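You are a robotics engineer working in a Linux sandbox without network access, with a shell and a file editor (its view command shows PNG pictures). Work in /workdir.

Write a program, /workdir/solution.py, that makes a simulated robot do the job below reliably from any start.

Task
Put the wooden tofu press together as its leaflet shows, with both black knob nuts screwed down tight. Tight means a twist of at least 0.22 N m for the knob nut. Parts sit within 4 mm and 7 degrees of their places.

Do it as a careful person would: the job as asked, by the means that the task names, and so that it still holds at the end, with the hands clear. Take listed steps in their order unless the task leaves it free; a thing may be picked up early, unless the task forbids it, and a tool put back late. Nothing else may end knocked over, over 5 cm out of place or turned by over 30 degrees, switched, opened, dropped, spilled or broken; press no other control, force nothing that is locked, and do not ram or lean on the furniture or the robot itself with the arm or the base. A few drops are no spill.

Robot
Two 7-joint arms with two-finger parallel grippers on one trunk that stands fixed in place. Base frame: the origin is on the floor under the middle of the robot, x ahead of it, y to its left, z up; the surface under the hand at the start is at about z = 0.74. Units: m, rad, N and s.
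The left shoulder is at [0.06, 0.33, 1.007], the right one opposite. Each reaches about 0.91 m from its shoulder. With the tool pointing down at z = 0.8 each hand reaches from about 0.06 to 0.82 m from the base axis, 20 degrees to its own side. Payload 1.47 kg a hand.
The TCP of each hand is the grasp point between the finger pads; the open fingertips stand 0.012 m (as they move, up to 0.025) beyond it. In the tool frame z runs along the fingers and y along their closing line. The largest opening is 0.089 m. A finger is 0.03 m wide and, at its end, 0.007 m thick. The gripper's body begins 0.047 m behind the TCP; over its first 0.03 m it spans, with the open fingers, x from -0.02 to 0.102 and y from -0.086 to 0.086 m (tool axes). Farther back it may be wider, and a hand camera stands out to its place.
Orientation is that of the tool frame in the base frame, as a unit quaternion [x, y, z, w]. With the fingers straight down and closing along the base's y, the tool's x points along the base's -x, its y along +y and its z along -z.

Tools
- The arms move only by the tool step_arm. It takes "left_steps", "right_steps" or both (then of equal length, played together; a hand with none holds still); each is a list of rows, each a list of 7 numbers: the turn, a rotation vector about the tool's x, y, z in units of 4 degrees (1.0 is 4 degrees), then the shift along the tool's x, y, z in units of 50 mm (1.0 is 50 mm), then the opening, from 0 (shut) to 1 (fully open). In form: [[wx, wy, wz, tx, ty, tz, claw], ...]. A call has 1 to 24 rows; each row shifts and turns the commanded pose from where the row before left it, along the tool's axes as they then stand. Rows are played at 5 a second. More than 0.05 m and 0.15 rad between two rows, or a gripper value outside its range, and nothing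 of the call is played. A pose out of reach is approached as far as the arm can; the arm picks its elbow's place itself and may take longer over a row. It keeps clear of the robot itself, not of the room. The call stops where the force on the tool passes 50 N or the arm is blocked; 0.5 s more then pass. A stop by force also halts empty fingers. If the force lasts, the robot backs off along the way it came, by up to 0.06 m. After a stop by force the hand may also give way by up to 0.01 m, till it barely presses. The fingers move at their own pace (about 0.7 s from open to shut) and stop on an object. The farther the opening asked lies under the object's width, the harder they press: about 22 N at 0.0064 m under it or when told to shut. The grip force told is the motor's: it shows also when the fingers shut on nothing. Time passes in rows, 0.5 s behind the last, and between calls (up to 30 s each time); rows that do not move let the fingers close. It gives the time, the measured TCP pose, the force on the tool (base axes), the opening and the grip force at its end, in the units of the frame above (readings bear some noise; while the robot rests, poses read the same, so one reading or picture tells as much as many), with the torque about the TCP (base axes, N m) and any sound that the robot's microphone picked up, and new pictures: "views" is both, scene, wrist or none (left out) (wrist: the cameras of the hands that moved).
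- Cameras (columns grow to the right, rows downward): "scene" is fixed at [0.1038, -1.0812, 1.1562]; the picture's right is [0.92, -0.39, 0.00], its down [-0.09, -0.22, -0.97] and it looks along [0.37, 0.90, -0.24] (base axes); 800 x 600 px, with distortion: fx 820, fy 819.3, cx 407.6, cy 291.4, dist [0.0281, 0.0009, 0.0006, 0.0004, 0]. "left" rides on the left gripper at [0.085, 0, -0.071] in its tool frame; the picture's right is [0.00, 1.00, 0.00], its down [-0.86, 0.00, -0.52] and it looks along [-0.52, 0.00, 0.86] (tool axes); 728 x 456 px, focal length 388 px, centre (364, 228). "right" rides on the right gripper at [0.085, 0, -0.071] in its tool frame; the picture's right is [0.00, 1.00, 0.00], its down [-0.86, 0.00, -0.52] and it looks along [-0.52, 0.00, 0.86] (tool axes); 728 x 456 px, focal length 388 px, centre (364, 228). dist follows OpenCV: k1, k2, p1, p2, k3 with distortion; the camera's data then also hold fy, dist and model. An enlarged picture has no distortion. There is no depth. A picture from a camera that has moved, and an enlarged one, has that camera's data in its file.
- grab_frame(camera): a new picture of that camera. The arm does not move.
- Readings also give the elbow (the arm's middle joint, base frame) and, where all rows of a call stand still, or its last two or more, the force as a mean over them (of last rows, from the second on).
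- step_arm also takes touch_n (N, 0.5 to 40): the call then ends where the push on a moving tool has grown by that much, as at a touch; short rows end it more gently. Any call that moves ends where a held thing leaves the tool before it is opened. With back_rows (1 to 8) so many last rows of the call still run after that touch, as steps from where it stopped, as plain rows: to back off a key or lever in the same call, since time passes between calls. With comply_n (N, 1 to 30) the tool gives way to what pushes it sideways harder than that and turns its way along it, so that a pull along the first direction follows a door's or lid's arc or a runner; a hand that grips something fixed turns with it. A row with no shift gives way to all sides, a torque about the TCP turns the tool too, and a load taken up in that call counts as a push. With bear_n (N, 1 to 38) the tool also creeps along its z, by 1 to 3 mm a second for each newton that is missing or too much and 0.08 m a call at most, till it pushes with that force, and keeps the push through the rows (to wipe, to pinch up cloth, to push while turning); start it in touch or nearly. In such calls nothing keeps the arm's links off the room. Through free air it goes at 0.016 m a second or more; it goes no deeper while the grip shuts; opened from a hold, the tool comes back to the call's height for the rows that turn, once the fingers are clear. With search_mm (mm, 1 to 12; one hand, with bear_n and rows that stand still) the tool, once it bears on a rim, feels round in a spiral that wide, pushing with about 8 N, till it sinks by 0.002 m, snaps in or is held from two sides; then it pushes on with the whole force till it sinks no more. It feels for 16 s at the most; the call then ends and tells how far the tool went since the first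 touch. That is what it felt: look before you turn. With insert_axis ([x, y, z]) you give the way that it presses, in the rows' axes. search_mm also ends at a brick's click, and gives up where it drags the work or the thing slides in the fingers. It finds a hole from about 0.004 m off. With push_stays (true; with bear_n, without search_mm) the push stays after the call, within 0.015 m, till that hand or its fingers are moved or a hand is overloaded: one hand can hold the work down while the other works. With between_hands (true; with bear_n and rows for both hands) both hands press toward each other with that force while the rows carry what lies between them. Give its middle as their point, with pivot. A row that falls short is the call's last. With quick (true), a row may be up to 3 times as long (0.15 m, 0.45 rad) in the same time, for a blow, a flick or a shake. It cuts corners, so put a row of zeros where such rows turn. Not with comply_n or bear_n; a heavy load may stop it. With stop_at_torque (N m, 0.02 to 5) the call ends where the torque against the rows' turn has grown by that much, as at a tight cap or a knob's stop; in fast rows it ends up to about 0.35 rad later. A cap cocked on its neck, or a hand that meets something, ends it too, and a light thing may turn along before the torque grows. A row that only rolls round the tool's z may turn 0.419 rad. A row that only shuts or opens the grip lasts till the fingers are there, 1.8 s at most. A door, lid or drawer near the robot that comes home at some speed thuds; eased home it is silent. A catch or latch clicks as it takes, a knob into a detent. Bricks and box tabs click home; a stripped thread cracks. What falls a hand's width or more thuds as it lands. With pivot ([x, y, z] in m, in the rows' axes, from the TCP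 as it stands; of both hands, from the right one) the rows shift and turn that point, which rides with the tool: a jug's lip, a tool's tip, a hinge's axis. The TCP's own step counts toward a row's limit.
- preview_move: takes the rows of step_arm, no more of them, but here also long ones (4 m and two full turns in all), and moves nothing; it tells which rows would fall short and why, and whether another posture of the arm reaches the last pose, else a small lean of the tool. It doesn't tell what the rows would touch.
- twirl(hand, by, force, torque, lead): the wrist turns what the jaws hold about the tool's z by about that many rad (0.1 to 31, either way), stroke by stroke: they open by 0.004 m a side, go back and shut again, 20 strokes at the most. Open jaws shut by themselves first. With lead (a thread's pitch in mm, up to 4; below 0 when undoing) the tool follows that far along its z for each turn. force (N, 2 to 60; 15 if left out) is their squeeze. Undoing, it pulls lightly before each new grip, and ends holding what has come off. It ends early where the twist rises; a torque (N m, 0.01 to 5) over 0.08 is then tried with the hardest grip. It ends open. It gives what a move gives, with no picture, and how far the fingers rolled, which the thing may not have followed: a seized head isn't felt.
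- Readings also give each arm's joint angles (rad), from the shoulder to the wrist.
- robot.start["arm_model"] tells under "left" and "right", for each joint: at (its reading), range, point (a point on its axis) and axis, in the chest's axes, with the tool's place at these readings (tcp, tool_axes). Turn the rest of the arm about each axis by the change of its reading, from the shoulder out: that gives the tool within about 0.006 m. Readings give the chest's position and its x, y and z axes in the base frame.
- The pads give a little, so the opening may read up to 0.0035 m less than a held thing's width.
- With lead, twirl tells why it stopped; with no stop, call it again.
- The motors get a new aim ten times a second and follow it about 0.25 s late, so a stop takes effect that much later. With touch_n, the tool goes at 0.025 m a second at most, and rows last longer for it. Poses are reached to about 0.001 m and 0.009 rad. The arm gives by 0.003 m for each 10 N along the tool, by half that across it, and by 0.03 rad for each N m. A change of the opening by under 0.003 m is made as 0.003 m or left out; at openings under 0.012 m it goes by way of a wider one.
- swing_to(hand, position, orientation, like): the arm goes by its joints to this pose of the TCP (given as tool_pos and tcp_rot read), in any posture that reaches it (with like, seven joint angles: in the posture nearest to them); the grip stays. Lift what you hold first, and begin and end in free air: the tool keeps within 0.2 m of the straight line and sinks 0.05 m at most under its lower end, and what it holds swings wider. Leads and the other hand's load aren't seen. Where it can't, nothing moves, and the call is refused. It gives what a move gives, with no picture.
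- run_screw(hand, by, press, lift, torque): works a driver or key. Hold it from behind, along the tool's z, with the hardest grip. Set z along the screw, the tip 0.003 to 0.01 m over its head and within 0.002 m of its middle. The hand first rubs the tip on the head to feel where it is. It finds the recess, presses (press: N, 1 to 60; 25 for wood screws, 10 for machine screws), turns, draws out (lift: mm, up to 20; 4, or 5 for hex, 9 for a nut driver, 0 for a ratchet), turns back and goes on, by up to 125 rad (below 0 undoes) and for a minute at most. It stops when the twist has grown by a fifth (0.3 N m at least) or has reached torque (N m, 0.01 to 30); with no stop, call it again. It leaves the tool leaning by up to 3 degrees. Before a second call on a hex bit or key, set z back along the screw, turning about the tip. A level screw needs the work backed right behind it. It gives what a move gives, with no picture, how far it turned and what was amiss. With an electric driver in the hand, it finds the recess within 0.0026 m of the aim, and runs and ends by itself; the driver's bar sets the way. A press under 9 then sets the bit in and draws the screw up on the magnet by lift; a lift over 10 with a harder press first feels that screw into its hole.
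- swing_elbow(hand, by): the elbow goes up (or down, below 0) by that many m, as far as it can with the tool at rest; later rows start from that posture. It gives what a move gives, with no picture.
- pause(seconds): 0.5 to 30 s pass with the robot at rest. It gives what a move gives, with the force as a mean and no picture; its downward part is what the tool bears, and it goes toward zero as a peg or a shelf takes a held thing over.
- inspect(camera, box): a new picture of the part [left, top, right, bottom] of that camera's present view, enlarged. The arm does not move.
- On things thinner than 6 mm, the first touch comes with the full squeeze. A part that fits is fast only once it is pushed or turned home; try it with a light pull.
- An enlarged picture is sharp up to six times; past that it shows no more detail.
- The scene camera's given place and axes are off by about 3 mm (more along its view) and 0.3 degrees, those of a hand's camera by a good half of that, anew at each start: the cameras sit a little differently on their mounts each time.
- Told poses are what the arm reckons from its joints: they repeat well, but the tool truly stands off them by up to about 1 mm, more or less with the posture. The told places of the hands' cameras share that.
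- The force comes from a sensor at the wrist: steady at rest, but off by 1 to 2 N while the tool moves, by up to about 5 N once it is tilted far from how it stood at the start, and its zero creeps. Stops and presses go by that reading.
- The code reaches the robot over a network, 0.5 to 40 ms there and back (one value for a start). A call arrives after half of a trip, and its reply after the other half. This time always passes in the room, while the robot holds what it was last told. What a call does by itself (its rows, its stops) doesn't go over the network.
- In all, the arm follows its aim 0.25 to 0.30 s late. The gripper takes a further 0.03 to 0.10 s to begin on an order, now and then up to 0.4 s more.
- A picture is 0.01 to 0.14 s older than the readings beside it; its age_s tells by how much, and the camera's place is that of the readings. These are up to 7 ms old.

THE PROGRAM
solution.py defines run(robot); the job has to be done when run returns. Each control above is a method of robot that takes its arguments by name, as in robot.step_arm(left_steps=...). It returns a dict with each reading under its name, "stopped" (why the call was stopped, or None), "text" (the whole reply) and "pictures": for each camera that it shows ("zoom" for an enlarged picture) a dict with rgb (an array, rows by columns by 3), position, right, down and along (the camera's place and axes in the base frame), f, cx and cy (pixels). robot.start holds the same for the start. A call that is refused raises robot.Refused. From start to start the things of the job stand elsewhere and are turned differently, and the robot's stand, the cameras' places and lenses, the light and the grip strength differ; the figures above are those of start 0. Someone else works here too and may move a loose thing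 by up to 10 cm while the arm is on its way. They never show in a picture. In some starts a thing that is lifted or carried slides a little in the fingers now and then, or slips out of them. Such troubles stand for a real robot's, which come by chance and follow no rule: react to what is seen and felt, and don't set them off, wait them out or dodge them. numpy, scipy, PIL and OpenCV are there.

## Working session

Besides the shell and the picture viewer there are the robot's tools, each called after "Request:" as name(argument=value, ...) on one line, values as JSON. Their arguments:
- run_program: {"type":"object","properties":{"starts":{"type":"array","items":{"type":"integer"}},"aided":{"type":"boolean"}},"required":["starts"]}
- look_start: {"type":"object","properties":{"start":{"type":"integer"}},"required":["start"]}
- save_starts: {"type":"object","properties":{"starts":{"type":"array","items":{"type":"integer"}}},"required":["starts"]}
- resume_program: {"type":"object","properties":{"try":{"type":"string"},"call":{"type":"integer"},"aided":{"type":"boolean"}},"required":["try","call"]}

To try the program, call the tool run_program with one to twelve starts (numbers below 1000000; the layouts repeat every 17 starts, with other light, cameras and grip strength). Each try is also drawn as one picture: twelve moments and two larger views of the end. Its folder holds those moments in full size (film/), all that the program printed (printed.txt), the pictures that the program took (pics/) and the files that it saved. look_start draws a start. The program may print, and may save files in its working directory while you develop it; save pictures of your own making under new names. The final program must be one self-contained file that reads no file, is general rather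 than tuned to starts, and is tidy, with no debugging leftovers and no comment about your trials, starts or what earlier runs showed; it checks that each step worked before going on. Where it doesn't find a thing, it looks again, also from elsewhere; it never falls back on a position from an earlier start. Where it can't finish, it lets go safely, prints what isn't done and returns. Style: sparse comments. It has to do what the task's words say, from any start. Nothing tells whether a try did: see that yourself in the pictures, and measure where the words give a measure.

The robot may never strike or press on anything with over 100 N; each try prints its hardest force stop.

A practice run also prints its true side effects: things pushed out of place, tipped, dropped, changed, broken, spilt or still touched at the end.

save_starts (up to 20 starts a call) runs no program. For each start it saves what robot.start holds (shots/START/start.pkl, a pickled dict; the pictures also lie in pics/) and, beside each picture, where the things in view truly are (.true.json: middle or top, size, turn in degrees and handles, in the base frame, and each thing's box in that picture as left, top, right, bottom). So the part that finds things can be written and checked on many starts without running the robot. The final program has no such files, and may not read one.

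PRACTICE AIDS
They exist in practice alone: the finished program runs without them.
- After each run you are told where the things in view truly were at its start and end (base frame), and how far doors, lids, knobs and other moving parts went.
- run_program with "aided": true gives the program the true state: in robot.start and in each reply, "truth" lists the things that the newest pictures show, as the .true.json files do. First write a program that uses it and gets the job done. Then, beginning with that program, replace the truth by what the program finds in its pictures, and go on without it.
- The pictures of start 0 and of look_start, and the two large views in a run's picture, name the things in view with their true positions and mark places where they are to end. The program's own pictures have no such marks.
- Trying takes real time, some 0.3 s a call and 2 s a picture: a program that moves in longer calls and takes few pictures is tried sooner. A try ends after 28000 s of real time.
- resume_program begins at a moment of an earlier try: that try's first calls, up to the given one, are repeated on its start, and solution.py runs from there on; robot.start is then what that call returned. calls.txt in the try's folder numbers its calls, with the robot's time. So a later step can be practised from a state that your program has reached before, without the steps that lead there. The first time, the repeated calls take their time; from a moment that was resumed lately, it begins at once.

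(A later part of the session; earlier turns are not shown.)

```bash
cd /workdir; cat src/a_geometry.py src/b_parts.py
```

```text
"""Puts the wooden tofu press together as its leaflet shows and tightens both knob nuts."""
import copy
import itertools
from collections import namedtuple
from contextlib import suppress
from functools import lru_cache

import cv2
import numpy as np
from scipy import fft, ndimage
from scipy.optimize import least_squares
from scipy.spatial import ConvexHull
from scipy.spatial.transform import Rotation

MM = 1e-3
DEG = np.pi / 180
TABLE = 0.74
X, Y, Z = np.eye(3)
norm = np.linalg.norm


class Trouble(Exception):
    pass


class Lost(Trouble):
    """A part has fallen or is not where it was seen."""


# ---------------------------------------------------------------- poses

def turn(vector):
    return cv2.Rodrigues(np.asarray(vector, float))[0]


def turn_vector(R):
    return Rotation.from_matrix(R).as_rotvec()


def pose(p=(0, 0, 0), R=np.eye(3)):
    T = np.eye(4)
    T[:3, :3], T[:3, 3] = R, p
    return T


def flat_pose(x, y, yaw, z=TABLE):
    return pose((x, y, z), turn(Z * yaw))


def inv(T):
    return pose(-T[:3, :3].T @ T[:3, 3], T[:3, :3].T)


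def apply(T, P):
    return np.asarray(P) @ T[:3, :3].T + T[:3, 3]


def spread(poses, P):
    return P @ poses[:, :3, :3].swapaxes(1, 2) + poses[:, None, :3, 3]


def shifted(T, by):
    return pose(T[:3, 3] + by, T[:3, :3])


def nudge(six):
    return pose(six[:3], turn(six[3:]))


def yaw_of(T):
    return np.arctan2(T[1, 0], T[0, 0])


def spin_of(R):
    """The turn about z that comes nearest to R."""
    return np.arctan2(R[1, 0] - R[0, 1], R[0, 0] + R[1, 1])


def wrap(angle):
    return (angle + np.pi) % (2 * np.pi) - np.pi


def unit(v):
    return v / (norm(v, axis=-1, keepdims=True) + 1e-12)


def dot(a, b):
    return (a * b).sum(-1)


def bell(offsets):
    return np.exp(-0.5 * np.square(offsets).sum(-1))


def first(pair):
    return pair[0]


def between(A, B, step=0.035, turn_step=0.1):
    """Even steps from pose A, which is left out, to pose B."""
    shift, spin = B[:3, 3] - A[:3, 3], turn_vector(B[:3, :3] @ A[:3, :3].T)
    n = int(max(norm(shift) / step, norm(spin) / turn_step)) + 1
    return [pose(A[:3, 3] + s * shift, turn(s * spin) @ A[:3, :3]) for s in np.arange(1, n + 1) / n]


def swung(T, point, vector):
    """T turned about an axis through the point."""
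    R = turn(vector)
    return pose(point - R @ point, R) @ T


def apart(A, B):
    """Distance and angle between two poses."""
    return norm(A[:3, 3] - B[:3, 3]), norm(turn_vector(A[:3, :3].T @ B[:3, :3]))


# ---------------------------------------------------------------- shapes

def rect(hx, hy, z, x=0, y=0):
    return np.array([(x - hx, y - hy, z), (x + hx, y - hy, z), (x + hx, y + hy, z), (x - hx, y + hy, z)], float)


def circle(r, z, x=0, y=0, n=24, lobes=0.0):
    a = np.arange(n) * 2 * np.pi / n
    r = r * (1 + lobes * np.sin(6 * a))
    return np.stack([x + r * np.cos(a), y + r * np.sin(a), np.full(n, float(z))], 1)


class Shape:
    """Convex solids and the edges that a picture shows of them. Built in mm, kept in m."""

    def __init__(self, pitch=2.0, grain=4.0):
        self.pitch, self.grain = pitch, grain * MM
        self.solids, self.corners, self.tubes = [], [], []
        self.points, self.tangents, self.skin = np.zeros((0, 3)), np.zeros((0, 3)), np.zeros((0, 3))

    def solid(self, *corners):
        corners = np.vstack(corners) * MM
        hull = ConvexHull(corners)
        self.solids.append(np.unique(hull.equations.round(7), axis=0))
        self.corners.append(corners)
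        skin = []
        for a, b, c in corners[hull.simplices]:
            n = int(max(norm(b - a), norm(c - a), norm(c - b)) / (0.75 * self.grain)) + 1
            i, j = np.nonzero(np.add.outer(np.arange(n + 1), np.arange(n + 1)) <= n)
            skin.append(a + np.outer(i / n, b - a) + np.outer(j / n, c - a))
        skin = np.vstack([corners, *skin])
        self.skin = np.vstack([self.skin, skin[np.unique((skin / self.grain).round(), axis=0, return_index=True)[1]]])

    def box(self, hx, hy, z0, z1, x=0, y=0):
        self.solid(rect(hx, hy, z0, x, y), rect(hx, hy, z1, x, y))

    def tube(self, r, z0, z1, x=0, y=0):
        self.solid(circle(r, z0, x, y), circle(r, z1, x, y))
        self.tubes.append(np.array([r, z0, z1, x, y]) * MM)

    def line(self, a, b):
        a, b = np.array(a, float), np.array(b, float)
        n = max(1, round(norm(b - a) / self.pitch))
        self.points = np.vstack([self.points, (a + np.outer((np.arange(n) + 0.5) / n, b - a)) * MM])
        self.tangents = np.vstack([self.tangents, np.tile(unit(b - a), (n, 1))])

    def loop(self, corners):
        for a, b in zip(corners, np.roll(corners, -1, 0)):
            self.line(a, b)

    def ring(self, *args, **kwargs):
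        points = circle(*args, **kwargs)
        self.points = np.vstack([self.points, points * MM])
        self.tangents = np.vstack([self.tangents, unit(np.roll(points, -1, 0) - np.roll(points, 1, 0))])

    def posts(self, hx, hy, z0, z1):
        for a, b in zip(rect(hx, hy, z0), rect(hx, hy, z1)):
            self.line(a, b)

    def edges(self, eye):
        """Edge points and their directions, with the outlines of round parts as seen from eye."""
        points, tangents = [self.points], [self.tangents]
        for r, z0, z1, x, y in self.tubes:
            away = np.hypot(eye[0] - x, eye[1] - y)
            if away > 1.5 * r:
                z = np.arange(z0 + MM, z1 - MM, self.pitch * MM)
                for side in (-1, 1):
                    a = np.arctan2(eye[1] - y, eye[0] - x) + side * np.arccos(r / away)
                    points.append(np.outer(z, Z) + (x + r * np.cos(a), y + r * np.sin(a), 0))
                    tangents.append(np.tile(Z, (len(z), 1)))
        return np.vstack(points), np.vstack(tangents)

    def holds(self, points, grown):
        return any(((points @ faces[:, :3].T + faces[:, 3]).max(1) < grown).any() for faces in self.solids)

    def hides(self, eye, points, grown):
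        """Which of the points the solids, grown by so much, hide from eye."""
        hidden = np.zeros(len(points), bool)
        rays = points - eye
        for faces in self.solids:
            outside = faces[:, :3] @ eye + faces[:, 3] - grown
            rate = rays @ faces[:, :3].T
            rate[np.abs(rate) < 1e-9] = 1e-9
            at = -outside / rate
            hidden |= np.where(rate < 0, at, 0).max(1) < np.minimum(np.where(rate > 0, at, 1).min(1), 1)
        return hidden


class Group:
    """Shapes that stand fixed to each other, each with its pose."""

    def __init__(self, members):
        self.members = members

    def edges(self, eye):
        found = [(T, *shape.edges(apply(inv(T), eye))) for shape, T in self.members]
        return np.vstack([apply(T, p) for T, p, _ in found]), np.vstack([t @ T[:3, :3].T for T, _, t in found])

    def hides(self, eye, points, grown):
        return np.any([shape.hides(apply(inv(T), eye), apply(inv(T), points), grown) for shape, T in self.members], 0)


# The parts: origin in the middle of the underside, x along the part, z up.
BASE_TOP, SLOT_FLOOR, POCKET_FLOOR, ROD_TOP = 23, 13, 19, 143
SLOT_Y, GROOVE_X, ROD_X = 36, 65, 105
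BAR_TOP, RACK_TOP, THREAD_PITCH = 122, 22, 1.25
LEAFLET_LEAN = 31 * DEG


def base_shape():
    s = Shape(3)
    s.box(125, 60, 0, SLOT_FLOOR)
    s.box(56, 26, 0, POCKET_FLOOR)
    s.loop(rect(125, 60, BASE_TOP))
    s.loop(rect(57, 27, BASE_TOP))
    s.posts(125, 60, 2, BASE_TOP)
    for k in (-1, 1):
        s.box(19.75, 60, 0, BASE_TOP, x=k * 105.25)
        s.box(125, 8, 0, BASE_TOP, y=k * 52)
        s.box(34, 28, 0, BASE_TOP, x=k * 91)
        s.box(57, 0.5, 0, BASE_TOP, y=k * 27.5)
        s.loop(rect(85.5, 8, BASE_TOP, y=k * (SLOT_Y + 0.1)))
        s.tube(4, BASE_TOP, ROD_TOP - 2, x=k * ROD_X)
        s.ring(3, ROD_TOP, x=k * ROD_X, n=16)
        s.solid(circle(4, ROD_TOP - 2, x=k * ROD_X), circle(3, ROD_TOP, x=k * ROD_X))
    return s


def drain_shape():
    s = Shape(2.5)
    s.box(55.5, 25.5, 0, 13)
    s.loop(rect(55.5, 25.5, 1))
    s.posts(55.5, 25.5, 2, 17)
    for i in range(-3, 4):
        s.box(5, 25.5, 13, 18, x=i * 16.7)
        s.loop(rect(4.6, 25.5, 18, x=i * 16.7))
    return s


def side_shape():
    """The grooves are in the face toward +y."""
    s = Shape(2.5)
    s.box(85, 4, 0, 62, y=-2)
    s.box(58.5, 6, 0, 62)
    s.line((-85, -6, 62), (85, -6, 62))
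    s.line((-58, 6, 62), (58, 6, 62))
    s.loop(rect(85, 6, 1.5))
    s.posts(85, 6, 2, 62)
    for k in (-1, 1):
        s.box(6.75, 6, 0, 62, x=k * 78.25)
        s.line((k * 85, -6, 62), (k * 85, 6, 62))
        s.line((k * 72, 6, 62), (k * 85, 6, 62))
        s.line((k * 59, 2, 62), (k * 71, 2, 62))
        for x, top in ((59.5, 58), (70.5, 72)):
            s.line((k * x, 6, 2), (k * x, 6, 59))
            s.line((k * top, 2, 62), (k * top, 6, 62))
        for x, z in itertools.product(range(-40, 41, 20), (29.3, 43.4)):
            s.loop(circle(2.1, 0, n=6)[:, [0, 2, 1]] + (x, k * 6, z))
    return s


def end_shape():
    s = Shape()
    s.solid(rect(32.3, 3.8, 0), rect(33.5, 5, 1.5), rect(33.5, 5, 50.5), rect(32.3, 3.8, 52))
    for z, shoulder in ((0, 1.5), (52, 50.5)):
        s.loop(rect(32.3, 3.8, z))
        s.loop(rect(33.5, 5, shoulder))
    s.posts(33.5, 5, 2, 50)
    return s


def lid_shape():
    s = Shape()
    s.box(58.5, 28.5, 0, 10)
    s.box(23.7, 10.7, 10, 39.6)
    s.tube(5, 40, 50)
    s.solid(circle(5, 50), circle(3, 54))
    s.loop(rect(58.5, 28.5, 10))
    s.loop(rect(58.5, 28.5, 1.2))
    s.loop(rect(23.7, 10.7, 39.6))
    s.posts(23.7, 10.7, 11, 39)
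    s.posts(58.5, 28.5, 2, 10)
    s.ring(3, 54, n=12)
    return s


def block_shape():
    s = Shape(1.5)
    s.tube(19, 0, 26)
    for z, lip in ((0.6, 0), (25.4, 26)):
        s.ring(19, z, n=60)
        s.ring(7.1, lip)
        s.ring(5.6, abs(lip - 1.5))
    return s


def sleeve_shape():
    s = Shape()
    s.tube(10, 0, 81)
    for z, lip in ((0.6, 0), (80.4, 81)):
        s.ring(10, z, n=40)
        s.ring(5.4, lip)
    return s


def bar_shape():
    s = Shape(3)
    s.box(122, 15, 0, 18)
    s.posts(121.8, 14.8, 1, 17)
    for z in (0.2, 17.8):
        s.loop(rect(121.8, 14.8, z))
    for z, k in itertools.product((0, 18), (-1, 1)):
        s.ring(5, z, x=k * ROD_X, n=20)
    return s


def nut_shape():
    """A knob with six lobes on a boss. It is held best across x or y, just beside its lobes."""
    s = Shape(1.5)
    s.solid(circle(15.4, 6.3), circle(15.4, 17), circle(14.5, 18))
    for angle in (15, 75, 135):
        s.solid(np.vstack([rect(16.7, 2, 6.3), rect(16.7, 2, 17)]) @ turn(Z * angle * DEG).T)
    s.tube(11, 0, 6.3)
    for r, z, n in ((15.3, 18, 72), (16.25, 17, 72), (16.25, 6.3, 72), (4.2, 18, 24)):
        s.ring(r, z, n=n, lobes=0.047)
    return s


def leaflet_shape():
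    """The sheet's lower outline and its brown picture. Origin in the middle of the lower edge; it leans toward +y."""
    s = Shape(3)
    lean = turn(X * (np.pi / 2 - LEAFLET_LEAN)).T
    s.loop(rect(70.5, 33, 0, x=127.5, y=46) @ lean)
    for k in (-1, 1):
        s.line(k * 213 * X, k * 110 * X)
        s.line(k * 213 * X, (k * 213, 100, 0) @ lean)
    return s


def leaflet_bulk():
    s = Shape()
    for y in range(0, 170, 10):
        s.corners.append(rect(215, 5, (y + 10) / np.tan(LEAFLET_LEAN), y=y + 5) * MM)
    return s


def rack_shape():
    s = Shape(3)
    s.box(90, 68, 0, 8)
    for y, half in ((-62, 6), (-24, 16), (24, 16), (62, 6)):
        s.box(90, half, 0, RACK_TOP, y=y)
        s.loop(rect(90, half, RACK_TOP, y=y))
    return s


def slot_shape():
    """What the drying rack hides of a board that stands in it."""
    s = Shape(grain=50)
    s.box(95, 30, 0, 15)
    return s


def stand_shape():
    s = Shape()
    s.box(60, 28, 0, 10)
    s.loop(rect(60, 28, 10))
    for k in (-1, 1):
        s.tube(4, 10, 30, x=k * 32)
    return s


def finger_tip(gap):
    return np.interp(gap, (0, 0.018, 0.036, 0.053, 0.07, 0.089), (0.0248, 0.025, 0.0242, 0.022, 0.0183, 0.012))


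@lru_cache(None)
def fingers_shape(gap):
    s = Shape(grain=50)
    half, tip = gap / 2 / MM, finger_tip(gap) / MM
    for k in (-1, 1):
        s.box(15, 3.5, tip - 40, tip, y=k * (half + 3.5))
        s.box(15, 7, tip - 70, tip - 9, y=k * (half + 7))
    return s


@lru_cache(None)
def hand_shape(width, gap):
    """All that a hand takes up while its fingers go between gap and width."""
    s = Shape(grain=3)
    inner, outer, tip = width / 2 / MM + 3, gap / 2 / MM, finger_tip(width) / MM
    for k, (thick, z0, z1) in itertools.product((-1, 1), ((7, tip - 9, tip), (13, -12, tip - 9), (17, -30, -12))):
        s.box(15, (outer + thick - inner) / 2, z0, z1, y=k * (outer + thick + inner) / 2)
    s.grain = 6 * MM
    knuckle = 60 + 0.6 * outer
    for k in (-1, 1):
        s.solid(rect(9, 7, -28, y=k * (outer + 10)), rect(9, 15, -55, y=k * (knuckle - 15)),
                rect(9, 15, -85, y=k * (knuckle - 15)))
    s.solid(rect(24, 50, -47), rect(24, 50, -70), rect(38, 50, -100))
    s.box(12, 17, -113, -76, x=-45)
    s.box(18, 19, -98, -61, x=91)
    s.box(25, 10, -120, -90, x=55)
    s.grain = 20 * MM
    s.solid(circle(52, -100, n=12), circle(62, -300, n=12))
    return s


def about(axis, degrees, middle=0.0):
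    """A turn of a part about the point so many mm above its origin."""
    return swung(np.eye(4), middle * MM * Z, axis * degrees * DEG)


class Kind:
    """What is known of a part.

    floor: how high above the table it is laid out; body: half sizes and middle height of the box that the fingers
    take; pinches: the axes that they may close along; twins: poses that look and fit the same; seats: its places on
    the base; mouth: how far above its seat it first meets the press; rim: a touch farther than this from its middle
    means that it has landed on the rim there; halfway: the axis that it is tipped about to stand between two grips.
    """

    def __init__(self, name, shape, colour, count=1, floor=0, body=(0, 0, 0, 0), pinches=(Y,), folds=2, flips=False,
                 seats=(), mouth=0, rim=(np.inf, np.inf), halfway=None):
        self.name, self.shape, self.colour, self.count, self.floor = name, shape, colour, count, floor * MM
        self.half, self.middle, self.pinches = np.array(body[:3]) * MM, body[3] * MM * Z, pinches
        self.folds, self.round, self.mouth, self.rim = folds, folds > 6, mouth * MM, np.r_[rim, np.inf] * MM
        self.twins = [about(Z, 360 * k / folds) @ about(X, flip, body[3])
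                      for k in range(folds) for flip in ((0, 180) if flips else (0,))]
        self.seats = [flat_pose(x * MM, y * MM, yaw * DEG, z * MM) for x, y, z, yaw in seats]
        self.tipped = [] if halfway is None else [about(halfway, angle) for angle in (90, -90)[:2 - (folds > 1)]]
        self.lookalikes = [about(axis, 180, body[3]) for axis in (0 * X, X, Y, Z)[:1 if flips else 4 // min(folds, 2)]]


WOOD, DARK_WOOD, PALE_WOOD = (0.42, -0.01, -0.1), (0.33, -0.05, -0.42), (0.33, 0.04, 0.12)
WHITE, BLACK, GREEN = (0.02, 0, 0.25), (-0.03, -0.01, -0.5), (-0.17, 0.18, -0.3)
BASE = Kind('base', base_shape(), WOOD)
DRAIN = Kind('drain board', drain_shape(), DARK_WOOD, body=(55.5, 25.5, 9, 9), pinches=(Y, Z),
             seats=[(0, 0, POCKET_FLOOR, 0)], mouth=4, rim=(28, 14), halfway=X)
SIDE = Kind('side board', side_shape(), PALE_WOOD, 2, floor=8, body=(85, 6, 31, 31), pinches=(Y, Z), folds=1,
            seats=[(0, -SLOT_Y, SLOT_FLOOR, 0), (0, SLOT_Y, SLOT_FLOOR, 180)], mouth=10, rim=(35, np.inf), halfway=Y)
END = Kind('end board', end_shape(), PALE_WOOD, 2, floor=8, body=(33.5, 5, 26, 26), pinches=(Y, X, Z), flips=True,
           seats=[(k * GROOVE_X, 0, BASE_TOP, 90) for k in (-1, 1)], mouth=52, rim=(12, np.inf), halfway=Y)
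LID = Kind('lid', lid_shape(), WOOD, body=(24, 11, 15, 25), pinches=(Y, X), seats=[(0, 0, 37, 0)], mouth=38,
           rim=(30, 15))
BLOCK = Kind('pressing block', block_shape(), DARK_WOOD, body=(19, 19, 13, 13), folds=24, flips=True,
             seats=[(0, 0, 77, 0)], mouth=14)
SLEEVE = Kind('sleeve', sleeve_shape(), WHITE, 2, floor=10, body=(10, 10, 40.5, 40.5), folds=24, flips=True,
              seats=[(k * ROD_X, 0, BASE_TOP, 0) for k in (-1, 1)], mouth=120)
BAR = Kind('cross bar', bar_shape(), DARK_WOOD, body=(122, 15, 9, 9), pinches=(Y, Z), flips=True,
           seats=[(0, 0, 104, 0)], mouth=39)
NUT = Kind('knob nut', nut_shape(), BLACK, 2, body=(16.4, 16.4, 6, 12), pinches=(Y, X), folds=6,
           seats=[(k * ROD_X, 0, 130, 0) for k in (-1, 1)], mouth=13, halfway=Y)
LEAFLET = Kind('leaflet', leaflet_shape(), None, folds=1)
HOLDERS = Kind('drying rack', rack_shape(), GREEN), Kind('peg stand', stand_shape(), GREEN)
LEAFLET_BULK, SLOT = leaflet_bulk(), slot_shape()
STEPS = (DRAIN, SIDE, END, LID, BLOCK, SLEEVE, BAR, NUT)
```

```bash
cd /workdir; cat src/h_job.py
```

```text
# ---------------------------------------------------------------- the job

FINDING_ORDER = (BAR, DRAIN, SIDE, END, LID, SLEEVE, BLOCK, NUT)
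OUTLOOKS = (((0.52, 0.24), (0.78, 0.24)), ((0.46, 0.13), (0.72, 0.33)), ((0.48, 0.35), (0.74, 0.13)))
ATTEMPTS, FAIR_COST = 14, 30


class Job:
    def __init__(self, robot):
        self.robot, self.hands = robot, [Hand(robot, side) for side in ('left', 'right')]
        self.scene, self.avoided, self.outlooks = Scene(), [], itertools.cycle(OUTLOOKS)
        self.surveyed, self.lost = False, []

    # moving about and looking

    def travel(self, hand, goal):
        for other in self.hands:
            if other is not hand and not other.parked:
                self.park(other)
        hand.parked = False
        up, across, down = best_way(hand, goal, self.scene.heights(hand.load))
        hand.follow(up, 3)
        hand.straighten()
        hand.follow(across, 3)
        hand.follow(down, 2, **({'touch_n': GUARD} if goal[2, 3] < TABLE + 0.25 else {}))

    def park(self, hand):
        hand.parked = True
        self.travel(hand, hand.facing(np.array([0.34, 0.54 * hand.outward, TABLE]), 0.46))
        hand.parked = True

    def look_at(self, point, earlier=()):
        """A close picture of the point, from another side than the earlier pictures."""
        heights, options = self.scene.heights(), []
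        for hand, distance, tilt, roll in itertools.product(self.hands, (0.24, 0.3), (0, 15, 30, 45), (0, -1, 1, -2, 2)):
            T = hand.facing(point, distance, tilt * DEG, roll)
            eye = apply(T, MOUNT[:3, 3])
            hidden = any(shape.hides(apply(inv(S), eye), apply(inv(S), [point + 0.03 * unit(eye - point)]), 0)[0]
                         for shape, S in self.scene.shapes())
            cost = (0.3 * hand.strain(T) + 3 * heights.cost(apply(T, hand_shape(WIDEST, WIDEST).skin)) + 10 * distance
                    + 8 * (1 - unit(eye - point)[2]) + 0.5 * hand.parked + 3 * hidden
                    + sum(3 * np.exp(-np.square(norm(eye - view.camera[:3, 3]) / 0.08)) for view in earlier))
            options.append((cost, hand, T))
        cost, hand, T = min(options, key=lambda option: option[0])
        if cost == np.inf:
            raise Trouble('no place to look from')
        hand.opening = WIDEST
        self.travel(hand, T)
        return hand.look()

    def look_round(self, point, count, earlier=()):
        views = list(earlier)
        for _ in range(count):
            views.append(self.look_at(point, views))
        return views

    def overview(self):
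        views, places = [], next(self.outlooks)
        for hand in self.hands:
            hand.opening = WIDEST
            for x, y in places:
                self.travel(hand, hand.facing(np.array([x, 0.03 + y * hand.outward, TABLE]), 0.42, 31 * DEG))
                views.append(hand.look())
        return views

    def survey(self):
        for hand in self.hands:
            hand.go(hand.within_reach(shifted(hand.T, max(1.06 - hand.T[2, 3], 0) * Z)))
        views = self.overview()
        for hand in self.hands:
            hand.table_tint = table_tint([view for view in views if view.hand is hand])
        scene = self.scene = Scene()
        scene.base = Thing(BASE, scene.candidates(BASE, views)[0][1])
        scene.things.append(scene.base)
        for hand in self.hands[::-1]:
            for roll in (-135, -45, 45, 135):
                poses = [hand.facing(apply(scene.base.T, 0.02 * Z), 0.31, tilt * DEG, roll * DEG)
                         for tilt in range(0, 45, 5)]
                self.travel(hand, min(poses, key=hand.strain))
                views.append(hand.look())
            scene.base.T = calibrate(hand, views[-4:], scene.base.T)
        scene.find_leaflet(views)
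        for _ in range(2):
            for kind in FINDING_ORDER:
                self.find_laid_out(kind, views)
            if all(len(scene.of(kind)) == kind.count for kind in STEPS):
                break
            views += self.overview()
        scene.find_holders(views)
        scene.map_table(views)
        self.surveyed = True

    def find_laid_out(self, kind, views):
        scene = self.scene
        for merit, T in scene.candidates(kind, views) if len(scene.of(kind)) < kind.count else ():
            thing = Thing(kind, T)
            if len(scene.of(kind)) == kind.count or scene.collides(thing, T):
                continue
            if FAINT < merit < SURE:
                views.append(self.look_at(thing.middle))
                merit, thing.T = scene.refined(thing, views[-1:], T)
            if merit > LIKELY:
                scene.things.append(thing)

    def find_again(self, kind, views, last):
        """Looks for a part that may lie anyhow, where the pictures suggest it and where it was last."""
        scene, visited, best = self.scene, [], (0.0, None)
        spots = scene.spots(kind, views) + [(0.4, np.r_[point[:2], TABLE + 0.02]) for point in last]
        self.note('spots', kind.name, *[(round(float(s), 2), *(p * 1e3).round().tolist()) for s, p in spots])
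        for _, spot in sorted(spots, key=first, reverse=True):
            if best[0] > CERTAIN or len(visited) > 3 or any(norm((spot - other)[:2]) < 0.06 for other in visited):
                continue
            visited.append(spot)
            close = self.look_round(spot, 3)
            merit, T = scene.locate(kind, close, spot)
            self.note('located', kind, merit, T)
            if merit > FAINT and (merit < CERTAIN or norm(apply(T, kind.middle) - spot) > 0.06):
                spot = apply(T, kind.middle)
                merit, T = scene.locate(kind, self.look_round(spot, 2, close), spot)
                self.note('located', kind, merit, T)
            best = max(best, (merit, T), key=first)
        if best[0] < SURE - 0.05:
            return False
        scene.things.append(Thing(kind, best[1], found=True))
        scene.things[-1].seat = scene.seat_of(kind, best[1])
        return True

    def refresh(self):
        """Looks over the whole table again."""
        scene = self.scene
        self.lost += [thing for thing in scene.things if thing.lost]
        scene.things = [thing for thing in scene.things if not thing.lost]
        views = self.overview()
        try:
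            scene.follow_press(views, (10, 5, 2.5, 1.2))
        except Trouble:
            self.find_press(views)
        for thing in [thing for thing in scene.things if thing.seat is None and thing is not scene.base]:
            merit, T = scene.refined(thing, views, thing.T)
            if merit < SURE:
                merit, T = scene.refined(thing, [self.look_at(thing.middle)], thing.T)
                self.note('doubt', thing.kind.name, merit)
            if merit < LIKELY:
                scene.things.remove(thing)
                self.lost.append(thing)
        scene.find_holders(views)
        for kind in STEPS:
            last = [thing.middle for thing in self.lost if thing.kind is kind][-kind.count:]
            while len(scene.of(kind)) < kind.count and self.find_again(kind, views, last):
                pass

    def find_press(self, views):
        scene = self.scene
        T = Scene().candidates(BASE, views)[0][1]
        scene.move_base(min((T @ twin for twin in BASE.twins), key=lambda T: apart(T, scene.base.T)[1]))
        scene.follow_press(self.look_round(scene.base.middle, 2))

    # taking and placing

    def take(self, thing, plan):
        scene, hand, grip, name = self.scene, plan.hand, plan.grip, thing.kind.name
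        grasp = leaned(plan.start @ grip.T, plan.lean)
        up, hand.opening = way_up(grasp), grip.gap
        self.travel(hand, hand.within_reach(shifted(grasp, 2 * LIFT * up)))
        merit, T = scene.refined(thing, [hand.look()], plan.start)
        there = merit > LIKELY and np.less(apart(T, plan.start), (8 * MM, 8 * DEG)).all()
        if not there and not thing.found:
            thing.lost = True
            raise Lost(f'the {name} is not where it was seen')
        thing.T, thing.found = T if there else plan.start, False
        grasp = leaned(thing.T @ grip.T, plan.lean)
        hand.go(shifted(grasp, LIFT * up))
        if hand.feel(grasp[:3, 3] - hand.T[:3, 3], step=3 * MM) and apart(hand.T, grasp)[0] > 3 * MM:
            thing.lost = True
            raise Trouble(f'the fingers met something above the {name}')
        if not hand.close_on(grip.width):
            thing.lost = True
            hand.open(grip.gap)
            raise Trouble(f'the fingers did not close on the {name}')
        held = inv(hand.T) @ thing.T
        slid = (apply(held, thing.kind.middle) - apply(inv(grip.T), thing.kind.middle)) * (1, 0, 1)
        hand.load, hand.grip, thing.seat = thing, grip._replace(T=inv(shifted(inv(grip.T), slid))), None
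        self.note('gripped', hand, slid)
        hand.play(between(hand.T, shifted(hand.T, LIFT * up), 8 * MM))

    def held_pose(self, hand, views):
        """Where the load sits in the hand. It can only have slid and turned between the pads."""
        shape, taken, views = hand.load.kind.shape, inv(hand.grip.T), [view.from_tool() for view in views]
        across = np.abs(taken[1, :3]) > 0.7
        loose = np.r_[np.where(across, MM, 6 * MM), np.where(across, 0.1, 0.008)]
        fits = [fit(shape, taken, views, (), loose, reaches, 3) for reaches in ((), (4, 2))]
        fits.append(fit(shape, taken, views, (), loose, (), 3, shifted(taken, -4 * MM * hand.T[2, :3])))
        if max(found.score for found in fits) < 0.8:
            fits += [fit(shape, taken, views, (), loose, (5, 2.5, 1.2), 3, nudge((x, 0, z, 0, angle, 0)) @ taken)
                     for x, z, angle in itertools.product((-0.006, 0, 0.006), (0, 0.008), (-0.3, -0.15, 0, 0.15, 0.3))]
        best = max(fits, key=lambda found: found.score)
        self.note('held', hand, fits, best, taken)
        if best.score < LIKELY:
            raise Trouble(f'the {hand.load.kind.name} sits askew in the fingers')
        return best.T

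    def seat_seen(self, view, kind, place):
        """The place on the base as this picture shows it."""
        scene = self.scene
        base = scene.follow_press([view])
        if kind is not BLOCK:
            return base @ place
        lid = scene.of(LID)[0]
        T = base @ inv(scene.base.T) @ lid.T
        peg = scene.fit(lid, [view], T, (2 * MM, 2 * MM, MM, 0.005, 0.005, 0.02), scan=2)
        return shifted(base @ place, apply(peg.T, 0.05 * Z) - apply(T, 0.05 * Z))

    def aim(self, hand, place, offset, attempt):
        """Brings the load just over its place. Gives how it sits in the hand, and that place."""
        scene, thing, kind = self.scene, hand.load, hand.load.kind
        over = shifted(scene.base.T @ place @ hand.grip.T, (kind.mouth + HOVER) * Z)
        heights, skin = scene.heights(thing), hand.skin()
        asides = [hand.within_reach(shifted(over, 9 * MM * (x * over[:3, 0] + y * over[:3, 1]) * (1, 1, 0) + z * Z))
                  for z in (8 * MM, 20 * MM) for x in (-1, 1) for y in (-1, 1)]
        self.travel(hand, sorted(asides, key=lambda T: heights.cost(apply(T, skin)))[attempt % 2])
        view = hand.look()
        earlier = [view, *hand.close_ups(view)]
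        for look in range(4):
            view = hand.look() if look else view
            held = self.held_pose(hand, earlier + [view] * look) if look < 2 else held
            thing.T = hand.T @ held
            seat = self.seat_seen(view, kind, place)
            if kind.folds > 2:
                seat = swung(seat, seat[:3, 3], Z * spin_of(thing.T[:3, :3] @ seat[:3, :3].T))
            goal = shifted(seat, (kind.mouth + HOVER) * seat[:3, 2] * np.sign(seat[2, 2]) + offset)
            miss = norm((apply(goal, kind.shape.skin) - apply(thing.T, kind.shape.skin))[:, :2], axis=1).max()
            self.note('miss', miss * 1e3)
            if miss > 0.6 * MM:
                hand.go(goal @ inv(held))
            if look and miss < 1.5 * MM:
                break
        return held, seat

    def lower(self, hand, held, seat):
        """Lowers the load, gently where it meets the press. Gives None once it is in, else where it landed."""
        kind, free = hand.load.kind, (hand.force, hand.torque)

        def left():
            return apply(hand.T @ held, kind.middle)[2] - apply(seat, kind.middle)[2]

        def sink(to, force, step):
            return left() > to and hand.feel((to - left()) * Z, force, step)

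        def seated():
            return left() < max(2.5 * MM, 0.25 * kind.mouth)

        stopped = sink(kind.mouth + 3 * MM, 4, 2.5 * MM) or sink(kind.mouth - 3.5 * MM, 2.5, 0.6 * MM)
        self.note('mouth', left() * 1e3, stopped)
        if stopped and not seated():
            hand.play([shifted(hand.T, -2 * MM * Z)] * 4)
            force, torque = hand.force - free[0], hand.torque - free[1]
            below = (apply(hand.T @ held, kind.shape.skin)[:, 2].min() - hand.T[2, 3]) * Z
            lever = np.cross(Z, torque - np.cross(below, force)) / max(force[2], 1)
            landed = apply(inv(hand.T @ held), hand.T[:3, 3] + lever + below)
            allowed = min(0.25 / (norm(lever) + 1e-6), 7) - force[2]
            self.note('landed', left() * 1e3, force, landed * 1e3, allowed)
            if force[2] > 1.5 and allowed < 1 or sink(kind.mouth - 3.5 * MM, max(allowed, 2.5), 0.5 * MM):
                return None if seated() else landed
        if not sink(3 * MM, 6, 3 * MM) or not sink(3 * MM, 10, MM):
            sink(-3.5 * MM, 4, MM)
        self.note('down', left() * 1e3)
        return None if seated() else np.zeros(3)

    def insert(self, hand, place):
        """Lowers the load into its place on the base and lets go."""
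        thing, kind, offset = hand.load, hand.load.kind, np.zeros(3)
        for attempt in range(7):
            held, seat = self.aim(hand, place, offset, attempt)
            hover = hand.T
            landed = self.lower(hand, held, seat)
            if landed is None:
                hand.release()
                thing.T = self.scene.base.T @ place
                return
            missed = (apply(hand.T @ held, kind.middle) - apply(seat, kind.middle)) * (1, 1, 0)
            rim = np.sign(landed) * (np.abs(landed) > kind.rim) * (1, 1, 0)
            if rim.any():
                offset = (offset + missed) / 2 - seat[:3, :3] @ rim * 1.1 * MM
            else:
                offset = seat[:3, :3] @ turn(Z * (attempt * 2.4)) @ Y * 1.2 * MM * (attempt > 0)
            self.note('retry', offset * 1e3)
            hand.go(shifted(hand.T, (hover[2, 3] - hand.T[2, 3]) * Z))
        raise Trouble(f'the {kind.name} does not go in')

    def sits(self, thing, views):
        """Whether the pictures show a part that was put in where it belongs."""
        scene = self.scene
        try:
            base = scene.follow_press(views)
        except Trouble:
            return False
        change = base @ inv(scene.base.T)
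        found = scene.fit(thing, views, change @ thing.T, (2 * MM, 2 * MM, 3 * MM, 0.03, 0.03, 0.03), scan=3)
        self.note('seated', thing, found, change @ thing.T)
        return found.score > LIKELY and scene.seat_of(thing.kind, inv(change) @ found.T) == thing.seat

    def put_down(self, hand, goal):
        """Stands the load on the table."""
        thing = hand.load
        self.travel(hand, hand.within_reach(shifted(goal @ hand.grip.T, LIFT * Z)))
        view = hand.look()
        with suppress(Trouble):
            hand.grip = hand.grip._replace(T=inv(self.held_pose(hand, [view, *hand.close_ups(view)])))
        hand.go(shifted(goal @ hand.grip.T, HOVER * Z))
        hand.feel(-2 * HOVER * Z, 2.5, MM)
        self.note('stood', lowest(thing.kind, hand.T @ inv(hand.grip.T)) * 1e3 - 740)
        hand.release()
        thing.T = goal

    def put_away(self, hand):
        """Frees the hand by standing its load on a free place."""
        thing, grip = hand.load, hand.grip
        heights, skin = self.scene.heights(thing), hand_shape(grip.width, grip.gap).skin
        goals = self.scene.stop_overs(thing, [squared(thing.kind, hand.T @ inv(grip.T), np.pi)])
        costs = [hand.strain(T @ grip.T) + heights.cost(apply(T @ grip.T, skin)) for T in goals]
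        if min(costs, default=np.inf) == np.inf:
            raise Trouble(f'no free place for the {thing.kind.name}')
        self.put_down(hand, goals[np.argmin(costs)])

    def plan(self, thing, T, stages, bound):
        """The first move of a chain that takes the thing from T through one pose of each stage."""
        kind, goals, heights = thing.kind, stages[0], self.scene.heights(thing)
        rise = LIFT if stages[1:] else kind.mouth + HOVER
        for _ in range(3):
            plan = best_plan(kind, T, goals, rise, heights, self.hands, self.avoided, bound)
            if plan is None or not stages[1:] or self.plan(thing, plan.goal, stages[1:], bound):
                return plan
            goals = [G for G in goals if np.greater(apart(G, plan.goal), (0.1, 40 * DEG)).any()]
        return None

    def detour(self, thing, seats):
        """The first move for a part that no one grip takes to a seat."""
        kind = thing.kind
        upright, tipped, as_is = (self.scene.stop_overs(thing, rests) if rests else [] for rests in
                                  ([np.eye(4)], kind.tipped, [squared(kind, thing.T, np.pi)]))
        chains = [[upright], [tipped], [tipped, upright], [as_is], [as_is, upright], [as_is, tipped],
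                  [as_is, tipped, upright]]
        for bound, chain in itertools.product((FAIR_COST, np.inf), chains):
            plan = self.plan(thing, thing.T, chain + [seats], bound)
            if plan:
                return plan
        thing.lost = True
        raise Trouble(f'the {kind.name} lies where neither hand can take it')

    def install(self, kind):
        """Puts one part of that kind in, or stands it where it can be gripped better."""
        scene = self.scene
        twins = [about(Z, angle) for angle in range(0, 360, 15)] if kind is NUT else kind.twins
        seats = {k: [scene.base.T @ seat @ twin for twin in twins] for k, seat in enumerate(kind.seats)
                 if k not in [thing.seat for thing in scene.of(kind)]}
        plans = {(thing, k): self.plan(thing, thing.T, [seats[k]], FAIR_COST)
                 for thing in scene.of(kind) if thing.seat is None for k in seats}
        if not plans:
            raise Trouble(f'one {kind.name} is missing')
        costs = {pair: plan.cost if plan else FAIR_COST for pair, plan in plans.items()}
        totals = {(thing, k): sum(costs[other, j] for other, j in costs if (other is thing) == (j == k))
                  for thing, k in costs}
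        thing, k = min(costs, key=lambda pair: (not pair[0].found, totals[pair], costs[pair]))
        plan = plans[thing, k] or self.detour(thing, sum(seats.values(), []))
        self.note('plan', thing, k if plans[thing, k] else 'aside', plan)
        hand, place = plan.hand, inv(scene.base.T) @ plan.goal
        try:
            self.take(thing, plan)
            if not plans[thing, k]:
                return self.put_down(hand, plan.goal)
            self.insert(hand, place)
        except Trouble as trouble:
            if not isinstance(trouble, Lost):
                self.avoided.append((hand, (plan.goal if hand.load else plan.start) @ plan.grip.T))
            raise
        thing.seat = k
        if not self.sits(thing, [hand.look()]) and not self.sits(thing, self.look_round(thing.middle, 2)):
            thing.seat, thing.lost = None, True
            raise Lost(f'the {kind.name} does not sit in its place')

    # screwing down

    def tighten(self, nut):
        scene = self.scene
        scene.follow_press([self.look_at(apply(scene.base.T, 0.04 * Z))], (10, 5, 2.5, 1.2))
        wrench = Wrench(nut.T, scene.base.T[2, 3] + BAR_TOP * MM, scene.heights(nut), self.hands)
        hand, turned = wrench.hand, 0
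        self.note('strokes', hand.side, np.arccos(-wrench.grip.T[2, 2]) / DEG, wrench.low / DEG, wrench.high / DEG)
        hand.opening = wrench.grip.gap
        self.travel(hand, shifted(wrench.at(wrench.high), LIFT * Z))
        for stroke in range(70):
            view = hand.look()
            seen = max((scene.fit(nut, [view], wrench.T @ about(Z, angle), (3 * MM, 3 * MM, MM, 0.005, 0.005, 0.1), scan=2)
                        for angle in ((0,) if stroke else (0, 20, 40))), key=lambda found: found.score)
            self.note('nut', seen, wrench.T, turned)
            if seen.score < LIKELY or turned > 10 * 2 * np.pi:
                break
            wrench.T = flat_pose(*seen.T[:2, 3], yaw_of(seen.T), seen.T[2, 3])
            nut.T = flat_pose(*nut.T[:2, 3], yaw_of(seen.T), seen.T[2, 3])
            start = wrench.high + 0.1 - (wrench.high + 0.1 - yaw_of(wrench.T)) % (SIXTH / 2)
            if not stroke:
                hand.go(shifted(wrench.at(start), LIFT * Z))
                if hand.feel(-LIFT * Z) and apart(hand.T, wrench.at(start))[0] > 3 * MM:
                    break
            wrench.swing(start)
            twist, slipped = wrench.stroke()
            self.note('stroke', twist, slipped, wrench)
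            turned += start - wrench.angle
            if twist > (TIGHT_ENOUGH if slipped else TIGHT):
                nut.tight = wrench.T[2, 3] < wrench.bottom + 3 * MM
                break
            wrench.swing(wrench.high)
        hand.rise(LIFT)
        if not nut.tight:
            if not self.sits(nut, self.look_round(nut.middle, 2)):
                nut.seat, nut.lost = None, True
            raise Trouble('the knob nut did not get tight')

    # the whole job

    def assemble(self):
        scene = self.scene
        for kind in STEPS:
            for _ in range(4 * kind.count):
                if len(scene.seated(kind)) < kind.count:
                    self.install(kind)
            if len(scene.seated(kind)) < kind.count:
                raise Trouble(f'the {kind.name} is not in yet')
        for nut in scene.of(NUT):
            if not nut.tight:
                self.tighten(nut)

    def free_hands(self):
        for hand in self.hands:
            if hand.load:
                try:
                    hand.rise(LIFT)
                    self.put_away(hand)
                except Trouble:
                    if hand.load:
                        hand.load.lost = True
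                        hand.feel(-0.3 * Z, 3)
                        hand.release()
            if hand.T[2, 3] < TABLE + 0.2:
                hand.open(max(hand.opening, hand.gap + 2 * PLAY))
                hand.rise(TABLE + 0.2 - hand.T[2, 3])

    def work(self):
        for attempt in range(ATTEMPTS):
            try:
                if self.surveyed:
                    self.refresh()
                else:
                    self.survey()
                self.assemble()
                break
            except (Trouble, self.robot.Refused) as trouble:
                print(f'Trouble: {trouble}')
                with suppress(Trouble):
                    self.free_hands()
        for hand in self.hands:
            with suppress(Trouble):
                self.park(hand)
        self.report()

    def report(self):
        scene = self.scene
        left = [f'{kind.count - len(scene.seated(kind))} {kind.name} to put in' for kind in STEPS
                if len(scene.seated(kind)) < kind.count]
        loose = NUT.count - sum(nut.tight for nut in scene.of(NUT))
        left += [f'{loose} knob nut to tighten'] * (loose > 0)
        print('Not done: ' + ', '.join(left) if left else 'The press is together and both knob nuts are tight.')

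    def note(self, *args):
        pass


def run(robot):
    Job(robot).work()
```

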